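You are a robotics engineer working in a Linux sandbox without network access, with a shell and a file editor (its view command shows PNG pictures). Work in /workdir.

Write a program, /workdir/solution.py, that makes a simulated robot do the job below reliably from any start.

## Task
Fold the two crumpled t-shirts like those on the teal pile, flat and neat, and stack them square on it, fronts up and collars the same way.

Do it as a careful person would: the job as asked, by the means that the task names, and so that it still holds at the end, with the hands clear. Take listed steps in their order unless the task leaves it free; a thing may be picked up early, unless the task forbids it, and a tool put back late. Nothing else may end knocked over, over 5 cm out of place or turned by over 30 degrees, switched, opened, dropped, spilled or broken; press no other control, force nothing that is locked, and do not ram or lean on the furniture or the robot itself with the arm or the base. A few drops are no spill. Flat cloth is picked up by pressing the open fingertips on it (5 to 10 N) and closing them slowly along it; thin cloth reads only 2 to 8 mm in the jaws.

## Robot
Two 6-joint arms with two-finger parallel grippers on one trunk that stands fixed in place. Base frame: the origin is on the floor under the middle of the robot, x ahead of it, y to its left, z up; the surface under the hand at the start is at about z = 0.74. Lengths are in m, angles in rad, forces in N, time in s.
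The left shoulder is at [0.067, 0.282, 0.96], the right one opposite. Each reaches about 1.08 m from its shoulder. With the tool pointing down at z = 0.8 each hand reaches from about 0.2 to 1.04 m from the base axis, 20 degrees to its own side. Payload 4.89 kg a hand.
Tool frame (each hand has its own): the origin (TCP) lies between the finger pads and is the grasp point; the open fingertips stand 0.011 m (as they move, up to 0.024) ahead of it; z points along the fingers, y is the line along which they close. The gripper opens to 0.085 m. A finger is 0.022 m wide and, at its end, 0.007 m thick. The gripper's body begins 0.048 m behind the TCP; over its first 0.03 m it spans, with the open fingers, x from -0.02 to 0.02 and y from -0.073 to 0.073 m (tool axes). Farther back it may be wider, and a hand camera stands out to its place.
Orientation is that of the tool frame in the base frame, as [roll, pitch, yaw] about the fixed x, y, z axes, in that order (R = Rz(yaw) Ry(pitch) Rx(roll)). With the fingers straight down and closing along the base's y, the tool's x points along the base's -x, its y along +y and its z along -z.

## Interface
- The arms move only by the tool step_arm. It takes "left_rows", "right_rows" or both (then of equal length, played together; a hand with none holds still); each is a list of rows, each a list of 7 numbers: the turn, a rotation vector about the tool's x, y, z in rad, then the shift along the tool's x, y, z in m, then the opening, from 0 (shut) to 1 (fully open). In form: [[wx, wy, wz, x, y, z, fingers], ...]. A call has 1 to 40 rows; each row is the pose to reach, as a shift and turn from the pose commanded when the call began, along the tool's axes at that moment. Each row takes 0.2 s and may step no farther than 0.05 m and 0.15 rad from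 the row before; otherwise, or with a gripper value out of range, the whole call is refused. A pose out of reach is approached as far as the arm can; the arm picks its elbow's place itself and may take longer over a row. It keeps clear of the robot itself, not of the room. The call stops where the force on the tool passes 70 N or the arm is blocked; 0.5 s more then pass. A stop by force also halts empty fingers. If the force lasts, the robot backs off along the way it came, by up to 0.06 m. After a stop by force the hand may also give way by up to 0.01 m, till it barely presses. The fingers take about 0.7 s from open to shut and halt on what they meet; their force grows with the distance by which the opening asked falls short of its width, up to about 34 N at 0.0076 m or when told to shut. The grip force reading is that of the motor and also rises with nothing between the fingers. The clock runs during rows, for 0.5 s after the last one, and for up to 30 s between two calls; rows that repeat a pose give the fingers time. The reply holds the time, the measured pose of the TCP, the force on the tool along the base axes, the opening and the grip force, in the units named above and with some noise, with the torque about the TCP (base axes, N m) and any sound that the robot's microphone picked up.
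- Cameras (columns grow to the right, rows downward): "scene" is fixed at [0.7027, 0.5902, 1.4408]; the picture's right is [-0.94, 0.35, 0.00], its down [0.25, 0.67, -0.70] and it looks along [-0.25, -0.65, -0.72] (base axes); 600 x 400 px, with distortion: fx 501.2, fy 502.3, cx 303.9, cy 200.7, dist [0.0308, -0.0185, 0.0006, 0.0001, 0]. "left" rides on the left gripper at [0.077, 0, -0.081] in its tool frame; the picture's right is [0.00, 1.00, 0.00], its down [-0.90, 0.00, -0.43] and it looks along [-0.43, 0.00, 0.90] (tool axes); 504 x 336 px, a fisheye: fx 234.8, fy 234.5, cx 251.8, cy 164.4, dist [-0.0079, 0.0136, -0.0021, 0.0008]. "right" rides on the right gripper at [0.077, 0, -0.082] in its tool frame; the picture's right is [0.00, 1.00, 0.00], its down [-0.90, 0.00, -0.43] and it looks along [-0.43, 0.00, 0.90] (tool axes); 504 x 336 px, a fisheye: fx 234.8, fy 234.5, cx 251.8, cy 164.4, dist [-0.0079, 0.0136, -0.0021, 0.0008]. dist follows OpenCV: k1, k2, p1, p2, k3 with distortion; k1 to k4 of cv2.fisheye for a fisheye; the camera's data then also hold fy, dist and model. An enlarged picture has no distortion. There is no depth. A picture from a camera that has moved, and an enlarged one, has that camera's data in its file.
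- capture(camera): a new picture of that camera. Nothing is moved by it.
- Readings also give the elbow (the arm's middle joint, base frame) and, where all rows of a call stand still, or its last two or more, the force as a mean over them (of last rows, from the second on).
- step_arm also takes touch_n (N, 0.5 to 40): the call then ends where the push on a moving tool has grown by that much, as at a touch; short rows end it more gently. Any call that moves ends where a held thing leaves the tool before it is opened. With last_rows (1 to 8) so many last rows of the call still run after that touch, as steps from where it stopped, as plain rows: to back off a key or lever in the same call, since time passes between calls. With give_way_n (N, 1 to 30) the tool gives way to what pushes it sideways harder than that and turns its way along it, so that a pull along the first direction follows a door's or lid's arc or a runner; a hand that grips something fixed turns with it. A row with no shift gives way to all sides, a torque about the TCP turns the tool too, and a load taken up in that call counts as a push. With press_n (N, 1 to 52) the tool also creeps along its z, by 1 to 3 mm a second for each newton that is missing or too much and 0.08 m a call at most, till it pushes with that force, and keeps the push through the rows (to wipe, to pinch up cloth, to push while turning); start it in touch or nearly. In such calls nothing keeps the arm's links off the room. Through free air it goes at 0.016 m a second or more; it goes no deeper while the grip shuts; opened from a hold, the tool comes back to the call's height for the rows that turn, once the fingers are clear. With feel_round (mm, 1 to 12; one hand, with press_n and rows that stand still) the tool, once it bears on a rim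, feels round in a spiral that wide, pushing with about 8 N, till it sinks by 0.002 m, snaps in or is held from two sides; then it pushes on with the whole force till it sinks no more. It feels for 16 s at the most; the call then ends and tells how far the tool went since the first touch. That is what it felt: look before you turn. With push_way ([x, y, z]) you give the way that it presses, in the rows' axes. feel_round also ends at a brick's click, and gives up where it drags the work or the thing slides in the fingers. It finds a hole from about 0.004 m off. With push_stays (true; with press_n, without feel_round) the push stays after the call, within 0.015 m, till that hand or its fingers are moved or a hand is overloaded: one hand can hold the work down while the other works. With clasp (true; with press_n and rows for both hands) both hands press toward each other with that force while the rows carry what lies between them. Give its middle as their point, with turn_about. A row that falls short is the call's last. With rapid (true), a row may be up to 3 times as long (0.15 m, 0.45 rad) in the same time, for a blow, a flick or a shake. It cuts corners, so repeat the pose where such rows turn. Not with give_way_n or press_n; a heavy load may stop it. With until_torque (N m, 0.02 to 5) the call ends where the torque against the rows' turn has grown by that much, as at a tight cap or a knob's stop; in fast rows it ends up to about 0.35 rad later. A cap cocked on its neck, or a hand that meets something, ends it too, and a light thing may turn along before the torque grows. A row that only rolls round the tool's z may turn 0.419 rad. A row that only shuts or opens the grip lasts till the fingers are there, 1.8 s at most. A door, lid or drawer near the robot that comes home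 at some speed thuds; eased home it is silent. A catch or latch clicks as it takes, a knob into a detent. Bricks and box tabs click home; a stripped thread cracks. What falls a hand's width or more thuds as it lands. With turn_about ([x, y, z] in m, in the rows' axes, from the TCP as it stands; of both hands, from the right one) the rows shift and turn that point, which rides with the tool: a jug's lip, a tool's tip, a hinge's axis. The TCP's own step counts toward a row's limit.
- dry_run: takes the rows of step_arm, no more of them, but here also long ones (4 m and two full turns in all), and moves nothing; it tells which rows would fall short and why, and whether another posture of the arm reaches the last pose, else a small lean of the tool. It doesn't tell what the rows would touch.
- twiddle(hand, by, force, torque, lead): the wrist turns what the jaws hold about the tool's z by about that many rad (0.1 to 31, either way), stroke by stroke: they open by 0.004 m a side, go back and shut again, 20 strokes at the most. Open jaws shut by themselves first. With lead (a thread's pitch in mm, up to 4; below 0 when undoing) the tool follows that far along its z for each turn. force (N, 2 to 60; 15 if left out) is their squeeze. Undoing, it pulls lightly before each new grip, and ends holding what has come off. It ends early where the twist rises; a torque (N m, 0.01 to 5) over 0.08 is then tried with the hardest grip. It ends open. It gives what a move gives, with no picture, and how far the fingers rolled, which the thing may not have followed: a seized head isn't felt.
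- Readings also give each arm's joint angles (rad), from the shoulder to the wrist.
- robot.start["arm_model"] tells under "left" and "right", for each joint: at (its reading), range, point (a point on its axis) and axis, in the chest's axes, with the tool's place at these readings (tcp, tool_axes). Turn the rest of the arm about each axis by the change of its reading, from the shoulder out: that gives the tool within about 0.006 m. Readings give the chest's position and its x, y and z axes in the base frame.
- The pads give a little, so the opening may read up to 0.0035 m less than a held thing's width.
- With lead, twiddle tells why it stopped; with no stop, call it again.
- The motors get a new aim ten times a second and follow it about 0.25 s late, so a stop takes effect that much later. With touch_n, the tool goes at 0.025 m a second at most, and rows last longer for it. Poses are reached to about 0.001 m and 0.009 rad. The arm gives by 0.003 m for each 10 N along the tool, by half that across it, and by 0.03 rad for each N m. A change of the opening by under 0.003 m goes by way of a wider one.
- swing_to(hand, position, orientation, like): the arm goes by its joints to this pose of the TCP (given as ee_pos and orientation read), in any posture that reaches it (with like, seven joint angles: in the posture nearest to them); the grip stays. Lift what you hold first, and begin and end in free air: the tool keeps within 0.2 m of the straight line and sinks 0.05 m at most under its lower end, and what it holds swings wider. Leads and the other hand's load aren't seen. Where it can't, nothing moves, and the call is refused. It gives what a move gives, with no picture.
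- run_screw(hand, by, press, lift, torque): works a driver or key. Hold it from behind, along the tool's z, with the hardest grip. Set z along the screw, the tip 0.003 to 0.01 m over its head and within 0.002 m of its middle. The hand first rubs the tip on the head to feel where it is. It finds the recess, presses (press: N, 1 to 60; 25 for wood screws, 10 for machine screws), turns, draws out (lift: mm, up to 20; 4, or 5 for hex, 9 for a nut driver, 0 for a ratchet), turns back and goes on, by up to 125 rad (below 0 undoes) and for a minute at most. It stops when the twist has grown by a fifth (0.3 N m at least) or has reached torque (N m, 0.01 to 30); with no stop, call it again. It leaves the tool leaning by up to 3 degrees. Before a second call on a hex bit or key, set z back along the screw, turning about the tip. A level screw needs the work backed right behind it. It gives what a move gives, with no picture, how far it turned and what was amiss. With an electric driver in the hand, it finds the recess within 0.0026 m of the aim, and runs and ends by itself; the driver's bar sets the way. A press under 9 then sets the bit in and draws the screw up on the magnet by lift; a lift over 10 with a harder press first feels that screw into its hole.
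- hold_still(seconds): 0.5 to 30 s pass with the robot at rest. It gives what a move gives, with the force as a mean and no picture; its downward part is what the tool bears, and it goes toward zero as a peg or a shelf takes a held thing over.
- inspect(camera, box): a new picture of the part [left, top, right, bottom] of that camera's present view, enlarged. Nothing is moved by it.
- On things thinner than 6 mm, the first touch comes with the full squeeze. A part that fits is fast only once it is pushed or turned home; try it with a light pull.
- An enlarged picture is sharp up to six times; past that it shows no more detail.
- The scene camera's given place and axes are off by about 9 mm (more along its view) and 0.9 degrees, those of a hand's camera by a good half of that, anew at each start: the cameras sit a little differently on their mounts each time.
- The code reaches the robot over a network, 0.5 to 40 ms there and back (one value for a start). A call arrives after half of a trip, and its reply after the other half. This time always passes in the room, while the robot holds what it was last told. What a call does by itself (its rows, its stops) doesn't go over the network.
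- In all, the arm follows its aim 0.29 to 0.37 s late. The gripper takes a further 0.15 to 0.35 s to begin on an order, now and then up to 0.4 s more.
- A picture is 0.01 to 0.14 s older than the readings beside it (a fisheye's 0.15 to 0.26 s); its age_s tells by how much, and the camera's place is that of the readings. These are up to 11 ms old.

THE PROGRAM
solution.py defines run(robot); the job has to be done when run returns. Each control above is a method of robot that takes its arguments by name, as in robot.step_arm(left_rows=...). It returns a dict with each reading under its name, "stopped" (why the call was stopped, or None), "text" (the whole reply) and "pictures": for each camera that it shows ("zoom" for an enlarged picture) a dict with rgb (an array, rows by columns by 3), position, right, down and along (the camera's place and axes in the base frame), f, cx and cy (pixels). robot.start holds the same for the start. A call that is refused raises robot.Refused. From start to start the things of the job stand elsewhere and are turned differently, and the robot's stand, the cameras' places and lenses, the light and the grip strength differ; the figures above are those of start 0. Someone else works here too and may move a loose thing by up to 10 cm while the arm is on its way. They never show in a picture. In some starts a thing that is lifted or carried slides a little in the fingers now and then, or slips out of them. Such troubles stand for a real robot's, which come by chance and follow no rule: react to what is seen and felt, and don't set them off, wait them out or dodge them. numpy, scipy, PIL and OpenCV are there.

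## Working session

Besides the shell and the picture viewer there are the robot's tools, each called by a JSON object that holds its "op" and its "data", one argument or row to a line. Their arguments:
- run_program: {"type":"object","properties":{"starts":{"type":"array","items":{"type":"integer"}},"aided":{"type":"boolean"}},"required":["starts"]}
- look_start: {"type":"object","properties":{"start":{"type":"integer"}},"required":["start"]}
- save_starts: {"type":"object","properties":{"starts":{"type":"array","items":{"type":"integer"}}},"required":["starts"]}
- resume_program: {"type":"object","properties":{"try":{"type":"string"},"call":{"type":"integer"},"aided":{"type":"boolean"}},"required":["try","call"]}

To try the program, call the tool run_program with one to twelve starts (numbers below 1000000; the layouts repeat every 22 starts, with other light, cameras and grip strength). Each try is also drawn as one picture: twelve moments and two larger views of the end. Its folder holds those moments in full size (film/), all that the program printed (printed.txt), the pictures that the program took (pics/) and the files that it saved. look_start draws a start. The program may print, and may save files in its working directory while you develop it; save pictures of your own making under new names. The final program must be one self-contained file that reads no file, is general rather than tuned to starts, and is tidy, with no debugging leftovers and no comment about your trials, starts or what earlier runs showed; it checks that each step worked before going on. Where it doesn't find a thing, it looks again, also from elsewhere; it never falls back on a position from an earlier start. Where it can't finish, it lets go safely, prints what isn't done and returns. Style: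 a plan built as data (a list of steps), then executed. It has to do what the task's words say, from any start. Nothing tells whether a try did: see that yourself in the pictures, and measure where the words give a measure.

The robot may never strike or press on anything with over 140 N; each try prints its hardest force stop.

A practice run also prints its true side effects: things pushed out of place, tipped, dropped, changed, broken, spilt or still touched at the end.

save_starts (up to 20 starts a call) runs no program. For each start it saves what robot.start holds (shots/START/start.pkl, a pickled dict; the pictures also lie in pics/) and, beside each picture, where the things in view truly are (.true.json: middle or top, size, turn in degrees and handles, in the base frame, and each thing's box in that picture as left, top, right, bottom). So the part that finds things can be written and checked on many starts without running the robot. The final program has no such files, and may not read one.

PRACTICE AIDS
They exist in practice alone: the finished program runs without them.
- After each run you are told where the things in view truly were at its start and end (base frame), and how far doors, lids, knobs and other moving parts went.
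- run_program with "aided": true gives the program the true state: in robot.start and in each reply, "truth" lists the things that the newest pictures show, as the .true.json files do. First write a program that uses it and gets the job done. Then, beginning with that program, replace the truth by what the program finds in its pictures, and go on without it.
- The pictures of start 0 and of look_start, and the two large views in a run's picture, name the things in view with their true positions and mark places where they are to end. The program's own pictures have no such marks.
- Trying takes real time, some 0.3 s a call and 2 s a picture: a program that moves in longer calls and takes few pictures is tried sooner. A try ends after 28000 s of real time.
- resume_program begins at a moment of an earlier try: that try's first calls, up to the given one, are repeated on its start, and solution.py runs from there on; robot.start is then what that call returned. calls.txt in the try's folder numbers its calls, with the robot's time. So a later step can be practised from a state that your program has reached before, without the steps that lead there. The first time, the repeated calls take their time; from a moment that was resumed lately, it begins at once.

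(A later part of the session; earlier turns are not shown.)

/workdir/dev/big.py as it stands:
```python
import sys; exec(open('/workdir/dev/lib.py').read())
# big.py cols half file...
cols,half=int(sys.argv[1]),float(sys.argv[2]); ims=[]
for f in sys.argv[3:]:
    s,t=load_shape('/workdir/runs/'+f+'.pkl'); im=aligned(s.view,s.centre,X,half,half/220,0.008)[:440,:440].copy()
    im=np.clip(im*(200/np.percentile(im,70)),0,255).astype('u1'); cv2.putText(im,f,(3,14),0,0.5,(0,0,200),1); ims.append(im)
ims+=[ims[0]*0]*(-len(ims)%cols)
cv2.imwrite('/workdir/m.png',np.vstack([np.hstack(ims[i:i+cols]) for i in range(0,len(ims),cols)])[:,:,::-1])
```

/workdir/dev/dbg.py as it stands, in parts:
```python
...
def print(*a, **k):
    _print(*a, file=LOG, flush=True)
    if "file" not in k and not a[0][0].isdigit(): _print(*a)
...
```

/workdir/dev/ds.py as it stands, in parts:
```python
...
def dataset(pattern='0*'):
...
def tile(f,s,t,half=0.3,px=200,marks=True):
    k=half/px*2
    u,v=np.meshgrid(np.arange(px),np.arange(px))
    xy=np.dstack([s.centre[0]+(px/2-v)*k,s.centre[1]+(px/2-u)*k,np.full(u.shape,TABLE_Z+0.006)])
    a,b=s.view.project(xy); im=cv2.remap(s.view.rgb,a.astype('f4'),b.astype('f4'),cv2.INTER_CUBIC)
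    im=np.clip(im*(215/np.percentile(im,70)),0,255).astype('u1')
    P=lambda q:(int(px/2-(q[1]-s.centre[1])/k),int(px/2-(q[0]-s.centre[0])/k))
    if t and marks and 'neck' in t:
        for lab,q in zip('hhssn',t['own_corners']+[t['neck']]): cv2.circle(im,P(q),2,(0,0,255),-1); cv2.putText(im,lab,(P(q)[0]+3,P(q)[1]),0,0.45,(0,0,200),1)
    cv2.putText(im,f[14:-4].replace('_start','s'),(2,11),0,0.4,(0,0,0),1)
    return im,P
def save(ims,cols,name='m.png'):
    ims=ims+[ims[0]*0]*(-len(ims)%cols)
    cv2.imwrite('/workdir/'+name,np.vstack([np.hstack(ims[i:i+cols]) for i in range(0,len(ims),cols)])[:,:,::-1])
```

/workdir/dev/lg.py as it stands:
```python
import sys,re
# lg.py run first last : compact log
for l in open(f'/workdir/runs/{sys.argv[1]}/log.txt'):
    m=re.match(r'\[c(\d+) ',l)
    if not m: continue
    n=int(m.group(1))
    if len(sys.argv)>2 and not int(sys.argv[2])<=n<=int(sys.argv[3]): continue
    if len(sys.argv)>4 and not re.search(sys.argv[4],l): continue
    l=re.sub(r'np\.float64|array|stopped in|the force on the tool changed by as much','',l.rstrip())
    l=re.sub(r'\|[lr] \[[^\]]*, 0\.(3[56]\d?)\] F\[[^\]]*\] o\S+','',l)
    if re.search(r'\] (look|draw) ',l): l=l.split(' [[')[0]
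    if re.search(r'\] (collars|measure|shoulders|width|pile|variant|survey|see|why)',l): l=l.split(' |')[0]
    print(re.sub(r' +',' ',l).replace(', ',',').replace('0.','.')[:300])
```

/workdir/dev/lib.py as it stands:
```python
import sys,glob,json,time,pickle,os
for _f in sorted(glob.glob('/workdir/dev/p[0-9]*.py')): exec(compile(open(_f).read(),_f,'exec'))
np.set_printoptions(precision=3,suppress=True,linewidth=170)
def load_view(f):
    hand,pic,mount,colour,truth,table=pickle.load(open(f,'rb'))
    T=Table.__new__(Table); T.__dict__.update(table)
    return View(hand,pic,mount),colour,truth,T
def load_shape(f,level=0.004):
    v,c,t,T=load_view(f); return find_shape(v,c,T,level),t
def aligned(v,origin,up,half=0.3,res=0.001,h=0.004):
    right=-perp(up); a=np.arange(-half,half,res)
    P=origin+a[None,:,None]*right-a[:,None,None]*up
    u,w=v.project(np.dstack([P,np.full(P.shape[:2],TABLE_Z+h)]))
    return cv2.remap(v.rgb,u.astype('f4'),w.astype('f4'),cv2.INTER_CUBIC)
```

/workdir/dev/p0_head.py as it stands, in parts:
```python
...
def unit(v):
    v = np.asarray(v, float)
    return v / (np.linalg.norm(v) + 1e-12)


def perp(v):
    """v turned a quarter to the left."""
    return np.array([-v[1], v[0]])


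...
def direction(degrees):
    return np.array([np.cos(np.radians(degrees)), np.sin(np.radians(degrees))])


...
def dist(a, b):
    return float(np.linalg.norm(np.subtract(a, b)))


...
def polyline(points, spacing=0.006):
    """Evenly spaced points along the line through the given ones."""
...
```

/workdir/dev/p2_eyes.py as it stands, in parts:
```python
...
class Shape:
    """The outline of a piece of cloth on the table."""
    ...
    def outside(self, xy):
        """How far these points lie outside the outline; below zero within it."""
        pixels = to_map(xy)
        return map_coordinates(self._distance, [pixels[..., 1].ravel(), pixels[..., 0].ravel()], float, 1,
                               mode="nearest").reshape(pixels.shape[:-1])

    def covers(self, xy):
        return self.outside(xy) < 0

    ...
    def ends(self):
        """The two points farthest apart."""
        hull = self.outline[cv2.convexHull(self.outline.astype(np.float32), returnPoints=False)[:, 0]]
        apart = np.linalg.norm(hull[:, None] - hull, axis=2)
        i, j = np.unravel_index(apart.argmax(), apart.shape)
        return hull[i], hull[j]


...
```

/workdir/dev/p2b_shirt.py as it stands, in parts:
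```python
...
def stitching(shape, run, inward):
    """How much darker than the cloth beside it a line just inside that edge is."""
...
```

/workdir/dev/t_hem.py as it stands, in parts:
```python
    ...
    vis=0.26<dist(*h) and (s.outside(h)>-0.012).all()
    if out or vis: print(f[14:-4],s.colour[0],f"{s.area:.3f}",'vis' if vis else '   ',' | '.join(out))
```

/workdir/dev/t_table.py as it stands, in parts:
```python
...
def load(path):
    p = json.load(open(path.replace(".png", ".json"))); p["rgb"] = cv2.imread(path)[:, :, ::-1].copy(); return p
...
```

View /workdir/m.png

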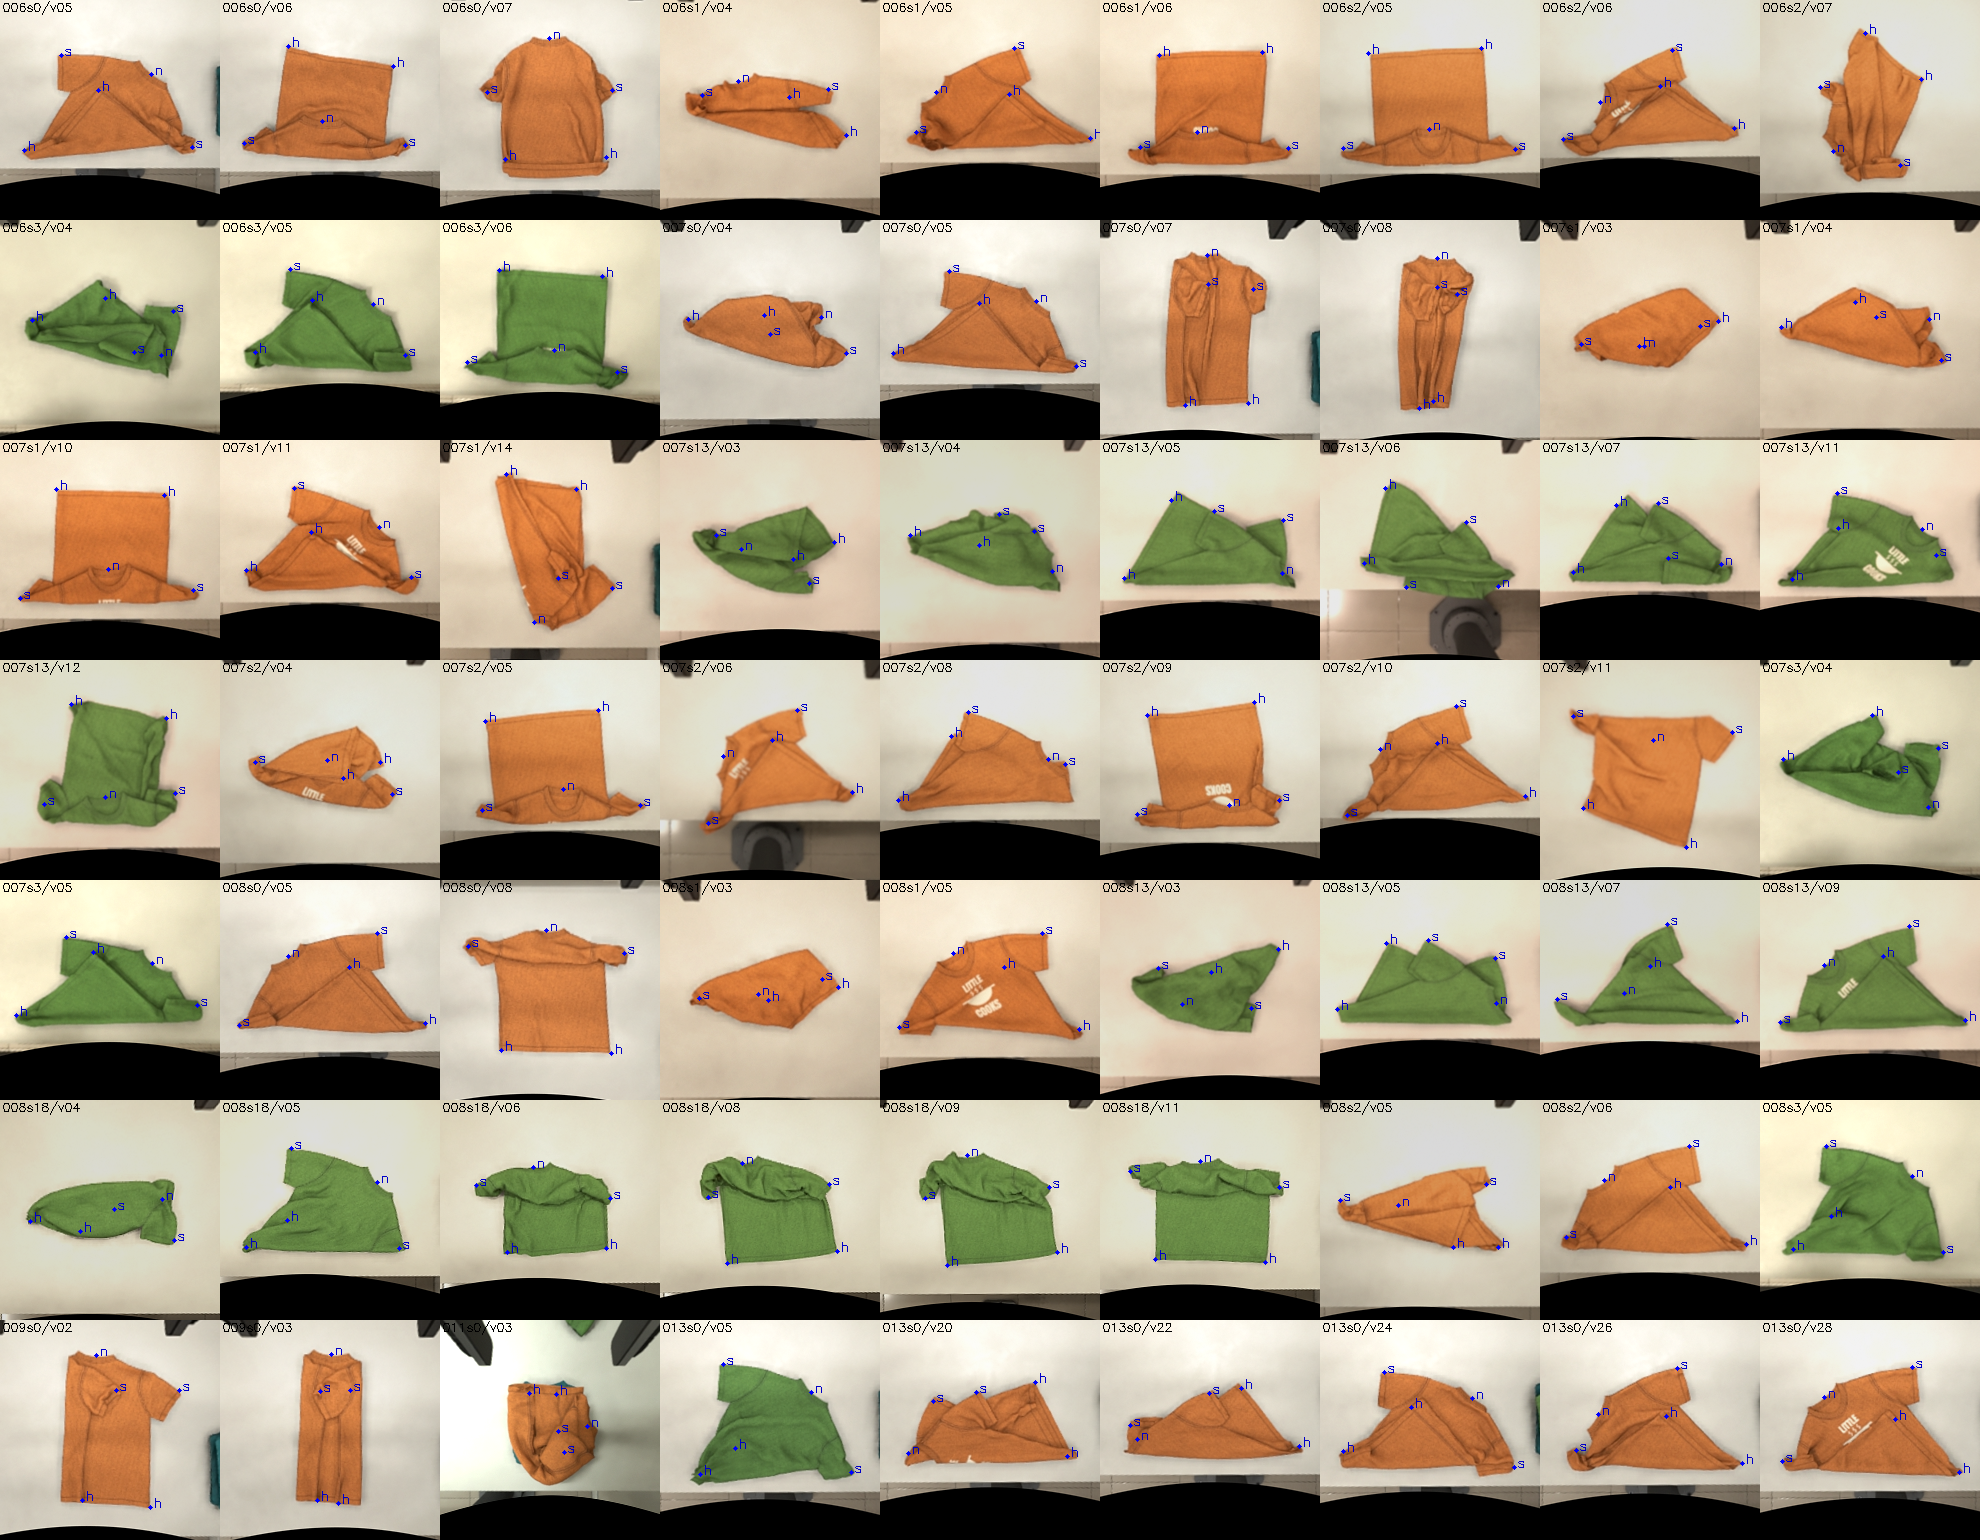

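```bash
cd /workdir; cat > /tmp/mk.py <<'EOF'
import os
exec(open('/workdir/dev/ds.py').read())
D=[]
for f,tag in dataset():
    s,t=load_shape(f)
    if not t or 'neck' not in t or t['top_z']>0.9 or s is None or s.colour=='teal' or s.area<0.042: continue
    c=cv2.findContours(s.mask.astype('u1'),cv2.RETR_EXTERNAL,cv2.CHAIN_APPROX_NONE)[0][0]
    D.append((f,tag,c))
pickle.dump(D,open('/tmp/D.pkl','wb')); print(len(D))
EOF
python3 /tmp/mk.py; cat > /tmp/t.py <<'EOF'
import os
exec(open('/workdir/dev/ds.py').read())
D=pickle.load(open('/tmp/D.pkl','rb'))
def edges(shape):
    ring = polyline(np.vstack([shape.outline, shape.outline[:1]]), 0.003)[:-1]
    bulge = shape.covers(ring[:,None] + 0.02 * direction(np.arange(0, 360, 10)).T).mean(1)
    bulge = (np.roll(bulge, 1) + 2 * bulge + np.roll(bulge, -1)) / 4
    corners = [i for i in range(len(ring)) if bulge[i] < 0.4 and bulge[i] <= np.roll(bulge, 6 - i)[:13].min()]
    for i in corners:
        for j in corners:
            run = np.roll(ring, -i, 0)[:(j - i) % len(ring) + 1]
            if 0.23 < dist(ring[i], ring[j]) < 0.37 and len(run) * 0.003 < 1.35 * dist(ring[i], ring[j]):
                inward = perp(unit(ring[j] - ring[i]))
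                inward *= 1 if shape.covers(run[len(run) // 2] + 0.01 * inward) else -1
                mid=run[12:-12]; a=mid@perp(inward); res=mid@inward-np.polyval(np.polyfit(a,mid@inward,1),a)
                if np.ptp(res)<0.025: yield run,inward,np.ptp(run[8:-8]@inward),np.ptp(res),bulge[i],bulge[j]
for f,tag,c in D:
    if '013' not in f and f not in pickle.load(open('/tmp/ends.pkl','rb')): continue
    v,col,t,T=load_view(f); s=Shape(v,col,c,0.004)
    if s.area>0.112 or (tag not in('ends','line') and '013' in f): continue
    h=np.array(t['own_corners'])[:2,:2]; out=[]
    for run,inw,p,r,b0,b1 in edges(s):
        e=min(max(dist(run[0],a),dist(run[-1],b)) for a,b in (h,h[::-1]))
        out.append(f"{'HEM' if e<0.05 else 'no '} L{dist(run[0],run[-1])*1000:.0f} p{p*1000:.0f} r{r*1000:.0f} b{b0*100:.0f},{b1*100:.0f} d{stitching(s,run,inw)*100:.0f}")
    vis=0.24<dist(*h) and (s.outside(h)>-0.015).all()
    if vis or (out and tag!='line'): print(f[14:-4].replace('_start','s'),tag[:1],f"{s.area:.3f}",'vis' if vis else '   ',' | '.join(out))
EOF
python3 /tmp/t.py
```

```text
257
006s0/v06  0.095 vis no  L237 p30 r3 b26,35 d0 | HEM L297 p9 r6 b29,26 d8
006s0/v07  0.109 vis HEM L294 p10 r7 b36,28 d6
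006s1/v05  0.081     no  L246 p30 r9 b15,36 d-4 | no  L247 p33 r10 b15,36 d-4 | no  L249 p34 r13 b15,36 d-4
006s1/v06  0.102 vis no  L248 p42 r9 b32,31 d-1 | HEM L301 p5 r6 b31,31 d8
006s2/v05  0.110 vis no  L248 p35 r6 b29,33 d-1 | no  L253 p38 r9 b33,31 d-1 | no  L252 p36 r7 b33,31 d-1 | HEM L310 p5 r4 b31,29 d8
006s3/v04  0.065     no  L256 p41 r19 b26,40 d-3 | no  L253 p42 r19 b26,40 d-3
006s3/v05  0.083     no  L256 p29 r25 b28,36 d-2 | no  L256 p28 r25 b28,36 d-2
006s3/v06  0.100 vis no  L232 p26 r3 b31,34 d1 | HEM L303 p4 r5 b32,31 d4
007s0/v07  0.098     no  L263 p29 r9 b31,35 d-0 | no  L260 p28 r9 b31,35 d-0
007s1/v10  0.107 vis no  L256 p36 r7 b31,36 d0 | no  L253 p34 r7 b31,36 d0 | HEM L303 p4 r3 b33,31 d7 | HEM L305 p3 r3 b33,31 d7
007s13/v05  0.078 vis HEM L289 p3 r2 b29,21 d4
007s13/v06  0.075     HEM L237 p25 r4 b32,25 d-2 | no  L236 p46 r18 b32,32 d-1 | no  L234 p47 r17 b32,32 d-1 | no  L231 p46 r14 b32,32 d-1
007s13/v07  0.068     HEM L275 p13 r6 b28,22 d3
007s13/v12  0.096 vis HEM L264 p24 r9 b26,26 d2 | HEM L266 p25 r9 b26,26 d2 | HEM L267 p27 r10 b26,26 d2
007s2/v04  0.055     no  L289 p34 r17 b37,26 d-1 | no  L292 p34 r18 b37,26 d-1
007s2/v05  0.103 vis no  L240 p34 r7 b34,31 d-0 | HEM L315 p6 r5 b31,26 d7
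007s2/v08  0.078     no  L299 p19 r13 b29,32 d7
007s2/v09  0.105 vis no  L251 p39 r10 b26,32 d0 | no  L276 p42 r24 b35,29 d-0 | HEM L298 p7 r7 b29,26 d6
007s2/v10  0.082     no  L238 p33 r9 b15,32 d-3
007s2/v11  0.106 vis HEM L304 p4 r3 b31,29 d4 | HEM L301 p4 r3 b31,29 d4 | no  L253 p35 r7 b29,35 d-0
007s3/v04  0.075 vis HEM L296 p15 r12 b29,28 d-1 | HEM L299 p15 r12 b29,28 d-1
007s3/v05  0.078     no  L249 p26 r25 b33,36 d-1
008s0/v08  0.107 vis no  L246 p37 r15 b36,29 d-0 | no  L244 p35 r13 b36,29 d-1 | no  L243 p32 r11 b36,29 d-1 | HEM L305 p5 r2 b29,28 d11 | no  L283 p23 r22 b37,34 d-2
008s1/v03  0.056     no  L292 p22 r19 b24,38 d-1 | no  L295 p22 r19 b24,38 d-1 | no  L363 p29 r17 b38,24 d-1
008s13/v03  0.059     no  L336 p46 r9 b32,31 d-2 | no  L339 p48 r9 b32,31 d-2 | no  L337 p44 r9 b32,31 d-2 | no  L339 p45 r9 b32,31 d-2 | no  L336 p41 r9 b32,31 d-2 | no  L338 p43 r9 b32,31 d-2
008s13/v07  0.060     no  L234 p35 r6 b17,34 d-3 | no  L234 p32 r6 b17,34 d-3 | no  L232 p30 r6 b17,34 d-3
008s18/v06  0.072 vis HEM L290 p12 r12 b29,32 d8
008s18/v08  0.086 vis HEM L307 p9 r6 b28,32 d8
008s18/v09  0.088 vis HEM L307 p8 r6 b29,29 d7 | HEM L305 p9 r6 b29,29 d7
008s18/v11  0.091 vis no  L249 p16 r13 b35,28 d-1 | HEM L306 p3 r3 b29,31 d6 | HEM L303 p4 r3 b29,31 d7 | no  L268 p25 r24 b29,40 d-1
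008s2/v06  0.093     no  L231 p41 r13 b20,32 d-3
009s0/v02  0.105     no  L245 p6 r3 b31,26 d9 | no  L243 p4 r3 b31,26 d9 | no  L246 p34 r5 b26,31 d-1 | no  L249 p35 r7 b26,31 d-1
013s0/v05 e 0.098     no  L245 p49 r10 b31,29 d-1 | no  L362 p29 r9 b29,39 d-2 | no  L231 p16 r9 b36,28 d-0
013s0/v20 e 0.074     no  L321 p22 r11 b36,20 d-1 | no  L321 p24 r11 b36,20 d-1 | HEM L233 p10 r3 b20,34 d9 | HEM L231 p12 r3 b20,34 d10 | no  L285 p29 r24 b34,36 d-2
013s0/v22 e 0.063     HEM L260 p17 r10 b14,31 d11 | HEM L258 p16 r10 b14,31 d11
013s0/v24 e 0.088     no  L270 p26 r20 b35,40 d1
013s0/v28 e 0.093     no  L236 p25 r7 b19,35 d-2 | no  L233 p24 r7 b19,35 d-1
013s13/v11 e 0.054     HEM L232 p20 r2 b28,28 d-3 | HEM L235 p21 r3 b28,28 d-3 | HEM L252 p25 r20 b28,31 d-3 | HEM L253 p26 r22 b28,31 d-3 | HEM L232 p21 r3 b28,28 d-3 | HEM L249 p25 r20 b28,31 d-3 | HEM L250 p26 r22 b28,31 d-3 | no  L240 p33 r9 b32,28 d-1 | no  L242 p36 r9 b32,28 d0
013s13/v13 e 0.074     HEM L272 p12 r7 b31,33 d3
013s13/v28 e 0.091     no  L241 p39 r6 b22,35 d-2 | no  L238 p37 r6 b22,35 d-2
013s18/v05 e 0.065 vis HEM L278 p20 r4 b28,22 d5 | HEM L280 p19 r6 b28,22 d5 | HEM L281 p17 r8 b28,22 d4
013s18/v06 l 0.059 vis 
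013s18/v07 e 0.069 vis HEM L291 p24 r16 b31,15 d-2 | HEM L248 p22 r12 b40,15 d-1 | no  L282 p13 r5 b15,19 d-4 | no  L281 p11 r5 b15,19 d-4
013s18/v11 e 0.107 vis no  L258 p38 r6 b28,37 d-1 | no  L256 p36 r6 b28,37 d-1 | no  L245 p37 r8 b34,29 d-1 | HEM L310 p7 r5 b29,28 d5 | HEM L312 p6 r5 b29,28 d5
013s3/v17 e 0.094 vis HEM L294 p9 r8 b30,24 d-1 | no  L257 p36 r9 b35,30 d-3
013s5/v16 l 0.044 vis no  L238 p13 r7 b39,17 d-3 | no  L241 p13 r7 b39,17 d-3 | no  L242 p11 r7 b39,17 d-3 | no  L242 p10 r7 b39,17 d-3 | no  L236 p12 r7 b39,17 d-3 | no  L238 p12 r7 b39,17 d-3 | no  L239 p10 r7 b39,17 d-3 | no  L239 p10 r7 b39,17 d-3 | no  L250 p16 r5 b17,15 d-2 | no  L252 p14 r5 b17,15 d-2 | no  L249 p11 r4 b17,15 d-3 | no  L247 p9 r4 b17,15 d-3
013s5/v17 e 0.069 vis no  L255 p10 r10 b17,21 d1 | HEM L319 p9 r6 b21,33 d3 | no  L296 p32 r19 b33,32 d-1
013s5/v20 e 0.067 vis no  L259 p3 r2 b17,17 d-1 | no  L261 p5 r2 b17,17 d-1 | no  L263 p6 r2 b17,17 d-1 | no  L259 p5 r2 b17,17 d-1 | no  L261 p6 r2 b17,17 d-1 | no  L263 p8 r2 b17,17 d-1 | HEM L305 p17 r11 b17,32 d2 | HEM L307 p18 r13 b17,32 d2 | HEM L309 p20 r14 b17,32 d1 | HEM L305 p19 r11 b17,32 d2 | HEM L307 p20 r12 b17,32 d1 | HEM L309 p22 r14 b17,32 d1 | HEM L304 p21 r11 b17,32 d2 | HEM L306 p22 r12 b17,32 d2 | HEM L308 p24 r14 b17,32 d2
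013s5/v22 e 0.053 vis HEM L310 p7 r7 b26,26 d-0 | HEM L312 p8 r7 b26,26 d-0
013s5/v24 e 0.069 vis no  L302 p7 r6 b33,14 d-2 | no  L301 p9 r6 b33,14 d-2 | no  L299 p9 r5 b33,14 d-2 | no  L299 p11 r5 b33,14 d-2 | no  L297 p11 r4 b33,14 d-2 | no  L296 p13 r4 b33,14 d-2 | HEM L299 p7 r4 b31,33 d4 | HEM L300 p9 r4 b31,33 d4 | HEM L301 p11 r4 b31,33 d3
013s9/v05 e 0.089     no  L344 p22 r5 b19,39 d-1 | no  L346 p24 r5 b19,39 d-1 | no  L348 p25 r5 b19,39 d-1
013s9/v14 e 0.050 vis 
013s9/v15 l 0.054 vis 
013s9/v16 e 0.070 vis no  L231 p24 r3 b26,33 d1 | no  L233 p26 r3 b26,33 d1 | HEM L294 p4 r3 b17,26 d6 | HEM L292 p4 r4 b17,26 d6 | HEM L294 p6 r3 b17,26 d6 | HEM L291 p6 r3 b17,26 d6 | no  L232 p27 r3 b26,33 d1 | no  L234 p29 r3 b26,33 d1
013s9/v24 e 0.071 vis HEM L263 p16 r11 b24,30 d4 | no  L310 p25 r25 b24,32 d3
013s9/v28 e 0.105 vis no  L252 p37 r10 b38,28 d-1 | HEM L311 p4 r4 b28,26 d6
```

```bash
cd /workdir; for s in 0 3 5 9 13 18; do python3 - $s <<'EOF'
import sys,re
tag='';o=''
for l in open(f'/workdir/runs/013_start{sys.argv[1]}/log.txt'):
    m=re.search(r'\] move (\w+)',l)
    if m: tag=m[1]
    m=re.search(r'\] look (o\d+).*area (\S+).*(open.{16})',l)
    if m: o=m[1]+' '+m[2]+' '+m[3]
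    if '] see' in l and tag in('hem','shoulders','ends'): print('s'+sys.argv[1],tag,o,l.split('see')[1].strip())
EOF
done
```

```text
s0 ends o05 0.0979 open 0.68 top 0.781  collar 0.0032 hem None
s0 shoulders o06 0.1296 open 0.89 top 0.763  collar 0.0065 hem (0.0028, [0.84, 0.97], 3, 0.127, False)
s0 shoulders o07 0.1309 open 0.9 top 0.764 [ collar 0.0073 hem (0.0028, [0.89, 0.94], 3, 0.135, False)
s0 shoulders o08 0.1283 open 0.88 top 0.763  collar 0.0072 hem (0.0037, [0.87, 0.95], 1, 0.13, False)
s0 hem o09 0.1352 open 0.91 top 0.766  collar 0.0014 hem (0.0043, [0.63, 0.63], -1, 0.004, False)
s0 hem o16 0.0292 open 0.23 top 0.826  collar None hem None
s0 ends o20 0.0741 open 0.52 top 0.781  collar 0.0107 hem None
s0 ends o22 0.0634 open 0.45 top 0.774  collar 0.0077 hem None
s0 ends o24 0.0878 open 0.61 top 0.77 [ collar 0.0054 hem None
s0 ends o26 0.0772 open 0.54 top 0.777  collar 0.006 hem None
s0 ends o28 0.0933 open 0.64 top 0.77 [ collar 0.0032 hem None
s0 shoulders o29 0.1086 open 0.75 top 0.786  collar 0.0076 hem None
s3 ends o05 0.0966 open 0.68 top 0.767  collar 0.0028 hem None
s3 shoulders o06 0.1353 open 0.92 top 0.761  collar 0.0014 hem (0.0026, [0.87, 0.96], 2, 0.018, False)
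s3 shoulders o10 0.0518 open 0.18 top 1.252  collar None hem None
s3 ends o13 0.0507 open 0.13 top 1.255  collar None hem None
s3 ends o17 0.0941 open 0.66 top 0.772  collar 0.0087 hem (0.0195, [0.71, 0.0], -112, 0.35, False)
s3 hem o18 0.1169 open 0.79 top 0.771  collar 0.0054 hem None
s3 shoulders o19 0.1247 open 0.86 top 0.767  collar 0.0085 hem (0.0023, [0.93, 0.48], -162, 0.064, False)
s3 hem o20 0.1191 open 0.8 top 0.774 [ collar 0.0041 hem None
s3 shoulders o21 0.1344 open 0.91 top 0.765  collar 0.0026 hem (0.0033, [0.92, 0.7], 179, 0.023, False)
s3 shoulders o22 0.1325 open 0.91 top 0.765  collar 0.0078 hem (0.0045, [0.93, 0.93], -180, 0.136, False)
s3 shoulders o23 0.1287 open 0.88 top 0.773  collar 0.009 hem (0.0048, [0.92, 0.92], -180, 0.136, False)
s5 ends o05 0.0909 open 0.64 top 0.781  collar 0.0022 hem None
s5 shoulders o06 0.1289 open 0.89 top 0.766  collar 0.0071 hem (0.0027, [0.9, 0.93], -2, 0.125, False)
s5 shoulders o07 0.1271 open 0.88 top 0.765  collar 0.0057 hem (0.003, [0.89, 0.94], -1, 0.119, False)
s5 shoulders o08 0.1271 open 0.87 top 0.765  collar 0.0064 hem (0.0028, [0.92, 0.94], -2, 0.127, False)
s5 hem o09 0.1329 open 0.91 top 0.764  collar 0.0021 hem (0.0038, [0.63, 0.69], 1, 0.003, False)
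s5 hem o13 0.0372 open 0.26 top 0.78 [ collar None hem None
s5 ends o17 0.0694 open 0.54 top 0.767  collar 0.0093 hem (0.0254, [0.0, 0.36], 131, 0.435, False)
s5 hem o18 0.0597 open 0.46 top 0.782  collar None hem None
s5 ends o20 0.0670 open 0.51 top 0.773  collar 0.0091 hem None
s5 ends o22 0.0526 open 0.39 top 0.781  collar None hem None
s5 ends o24 0.0687 open 0.53 top 0.778  collar 0.01 hem (0.0305, [1.0, 0.0], -128, 0.436, False)
s5 hem o25 0.0832 open 0.59 top 0.778  collar 0.0052 hem (0.0114, [0.0, 0.0], 1, 0.179, False)
s5 hem o26 0.1221 open 0.84 top 0.773  collar 0.0064 hem (0.0027, [0.23, 0.38], 0, 0.077, False)
s5 shoulders o27 0.1236 open 0.85 top 0.778  collar 0.0069 hem (0.004, [0.79, 0.78], 2, 0.11, False)
s9 ends o05 0.0894 open 0.61 top 0.774  collar 0.0025 hem None
s9 shoulders o06 0.1334 open 0.92 top 0.764  collar 0.0075 hem (0.0031, [0.87, 0.95], -2, 0.088, False)
s9 shoulders o07 0.1321 open 0.91 top 0.766  collar 0.0081 hem (0.0034, [0.87, 0.94], -4, 0.018, False)
s9 shoulders o08 0.1310 open 0.9 top 0.765 [ collar 0.0087 hem (0.0026, [0.87, 0.97], -1, 0.027, False)
s9 hem o09 0.1320 open 0.89 top 0.767  collar 0.0013 hem (0.0028, [0.58, 0.53], -2, 0.007, False)
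s9 shoulders o10 0.1332 open 0.91 top 0.764  collar 0.006 hem (0.0037, [0.79, 0.9], -3, 0.119, False)
s9 shoulders o11 0.1358 open 0.92 top 0.767  collar 0.0075 hem (0.004, [0.8, 0.9], 0, 0.124, False)
s9 ends o14 0.0501 open 0.36 top 0.776  collar None hem None
s9 ends o16 0.0698 open 0.49 top 0.775  collar 0.0108 hem (0.0371, [0.0, 0.97], 134, 0.361, False)
s9 hem o17 0.1241 open 0.85 top 0.769  collar 0.0032 hem (0.0037, [0.54, 0.52], -179, 0.012, False)
s9 hem o21 0.1011 open 0.69 top 0.788  collar 0.0072 hem None
s9 ends o24 0.0714 open 0.5 top 0.773 [ collar 0.006 hem None
s9 ends o26 0.0781 open 0.55 top 0.777  collar 0.0043 hem None
s9 ends o28 0.1048 open 0.73 top 0.766  collar 0.0101 hem (0.0048, [0.65, 0.43], -176, 0.438, False)
s13 ends o05 0.0693 open 0.53 top 0.772  collar 0.009 hem None
s13 ends o11 0.0544 open 0.4 top 0.778 [ collar None hem None
s13 ends o13 0.0741 open 0.52 top 0.784  collar 0.0103 hem (0.0268, [0.55, 0.0], -130, 0.435, False)
s13 hem o14 0.1092 open 0.75 top 0.777  collar 0.0046 hem (0.0077, [0.06, 0.0], 180, 0.104, True)
s13 shoulders o15 0.0970 open 0.68 top 0.79 [ collar 0.009 hem (0.0089, [0.05, 0.43], 8, 0.438, False)
s13 hem o16 0.1333 open 0.91 top 0.77 [ collar 0.0017 hem (0.0022, [0.64, 0.53], 1, 0.011, False)
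s13 shoulders o17 0.1344 open 0.92 top 0.769  collar 0.0016 hem (0.001, [0.93, 0.63], -5, 0.002, False)
s13 shoulders o18 0.1326 open 0.92 top 0.764  collar 0.0028 hem (0.0009, [0.98, 0.94], -4, 0.014, False)
s13 shoulders o25 0.0264 open 0.2 top 0.843 [ collar None hem None
s13 ends o28 0.0907 open 0.63 top 0.767  collar 0.0028 hem None
s18 ends o05 0.0651 open 0.45 top 0.788  collar 0.0109 hem None
s18 ends o07 0.0686 open 0.5 top 0.772 [ collar 0.0082 hem (0.0212, [0.0, 0.0], -2, 0.251, False)
s18 hem o08 0.0664 open 0.49 top 0.772  collar 0.0093 hem (0.0238, [0.0, 0.0], -1, 0.262, False)
s18 hem o09 0.0528 open 0.38 top 0.79 [ collar None hem None
s18 ends o11 0.1070 open 0.74 top 0.765  collar 0.0113 hem (0.0055, [0.64, 0.53], -178, 0.158, False)
s18 hem o12 0.1367 open 0.93 top 0.764  collar 0.0015 hem (0.0054, [0.68, 0.46], 178, 0.011, False)
s18 shoulders o13 0.1329 open 0.9 top 0.77 [[ collar 0.0061 hem (0.007, [0.93, 0.77], -179, 0.136, False)
s18 shoulders o14 0.1335 open 0.91 top 0.765  collar 0.0053 hem (0.0057, [0.93, 0.87], -177, 0.135, False)
s18 shoulders o15 0.1325 open 0.9 top 0.762 [ collar 0.0064 hem (0.006, [0.95, 0.89], -178, 0.146, False)
s18 hem o16 0.1381 open 0.94 top 0.761  collar 0.0012 hem (0.0071, [0.66, 0.68], -179, 0.008, False)
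s18 shoulders o17 0.1410 open 0.97 top 0.766  collar 0.0012 hem (0.0063, [0.95, 0.84], -180, 0.014, False)
s18 ends o19 0.0836 open 0.59 top 0.78 [ collar 0.0024 hem None
s18 shoulders o20 0.0442 open 0.32 top 0.789  collar None hem None
s18 shoulders o22 0.1339 open 0.91 top 0.762  collar 0.0023 hem None
s18 shoulders o23 0.1442 open 0.99 top 0.755  collar 0.002 hem (0.0048, [0.9, 0.89], 178, 0.006, False)
```

```bash
cd /workdir; python3 dev/big.py 4 0.27 013_start0/v09 013_start18/v12 013_start9/v09 013_start13/v16 013_start0/v11 013_start5/v11 013_start3/v08 013_start13/v20; cp m.png m2.png; python3 dev/big.py 4 0.15 013_start0/v12 013_start0/v15 013_start13/v21 013_start13/v24; python3 -c "
from PIL import Image
a=Image.open('m2.png');b=Image.open('m.png');W=Image.new('RGB',(a.width,a.height+b.height));W.paste(a,(0,0));W.paste(b,(0,a.height));W.save('m.png')"; python3 dev/lg.py 013_start0 92 110 | cut -c1-250
```

```text
[c92 192s/3360] look o12 green [.671 .075] area .0374 len .272 True open .27 top .778
[c92 192s/3360] package [.773 .076] .7 .0009 low [-.209,-.206,-.205] sides [[.09,.091,.091],[-.089,-.092,-.091]] top [.003,.001,-.003,.009,.011]
[c97 204s/3583] look o13 green [.531 .07 ] area .0368 len .269 True open .26 top .775
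[c97 204s/3583] package [.428 .068] -178.6 .0012 low [-.207,-.207,-.206] sides [[.089,.09,.092],[-.088,-.091,-.091]] top [.002,.003,-.004,.007,.01]
[c99 206s/3591] look o14 teal [ .476 -.339] area .0357 len .251 True None None
[c99 206s/3591] pile [ .592 -.336] 1.3 .0029 
[c100 209s/3615] over {'left': (([.626,.139]),([-89.,.,.])),'right': (([.628,.007]),([91.,.,.]))} |l [.623,.135,.005] F[-2.1,2.7,13.4] o.0403 |r [.628,.007,.01] F[.0,.0,.9] o.0405
[c101 211s/3705] pinched |l [.606,.138,.008] F[1.4,.0,6.8] o.0072 |r [.609,.007,.008] F[1.6,.2,6.5] o.0078
[c102 215s/3797] carried |l [.417,.135,.333] F[-.4,-.6,-.4] o.0069 |r [.419,.0,.33] F[.1,1.7,.0] o.0067
[c103 218s/3858] carried |l [.606,-.267,.312] F[.1,-1.8,.2] o.0069 |r [.611,-.403,.313] F[-.2,1.6,.6] o.0067
[c103 218s/3858] scene over pile |l [.606,-.267,.312] F[.1,-1.8,.2] o.0069 |r [.611,-.403,.313] F[-.2,1.6,.6] o.0067
[c105 221s/3959] carried |l [.38,-.277,.07] F[-.3,.0,.4] o.0066 |r [.383,-.406,.075] F[.5,.2,.1] o.0067
[c105 221s/3959] laid |l [.38,-.277,.07] F[-.3,.0,.4] o.0066 |r [.383,-.406,.075] F[.5,.2,.1] o.0067
[c108 226s/4008] look o15 green [ .467 -.339] area .0398 len .267 True open .29 top .821
[c108 226s/4008] stack [ .58 -.34] .4 .0061 low [-.22,-.224,-.223] sides [[.108,.099,.087],[-.095,-.092,-.09]] top [-.007,-.003,-.013,-.003,-.016]
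[c108 226s/4008] scene stack |r [.538,-.339,.294] F[.2,.4,-.8] o.0854
```

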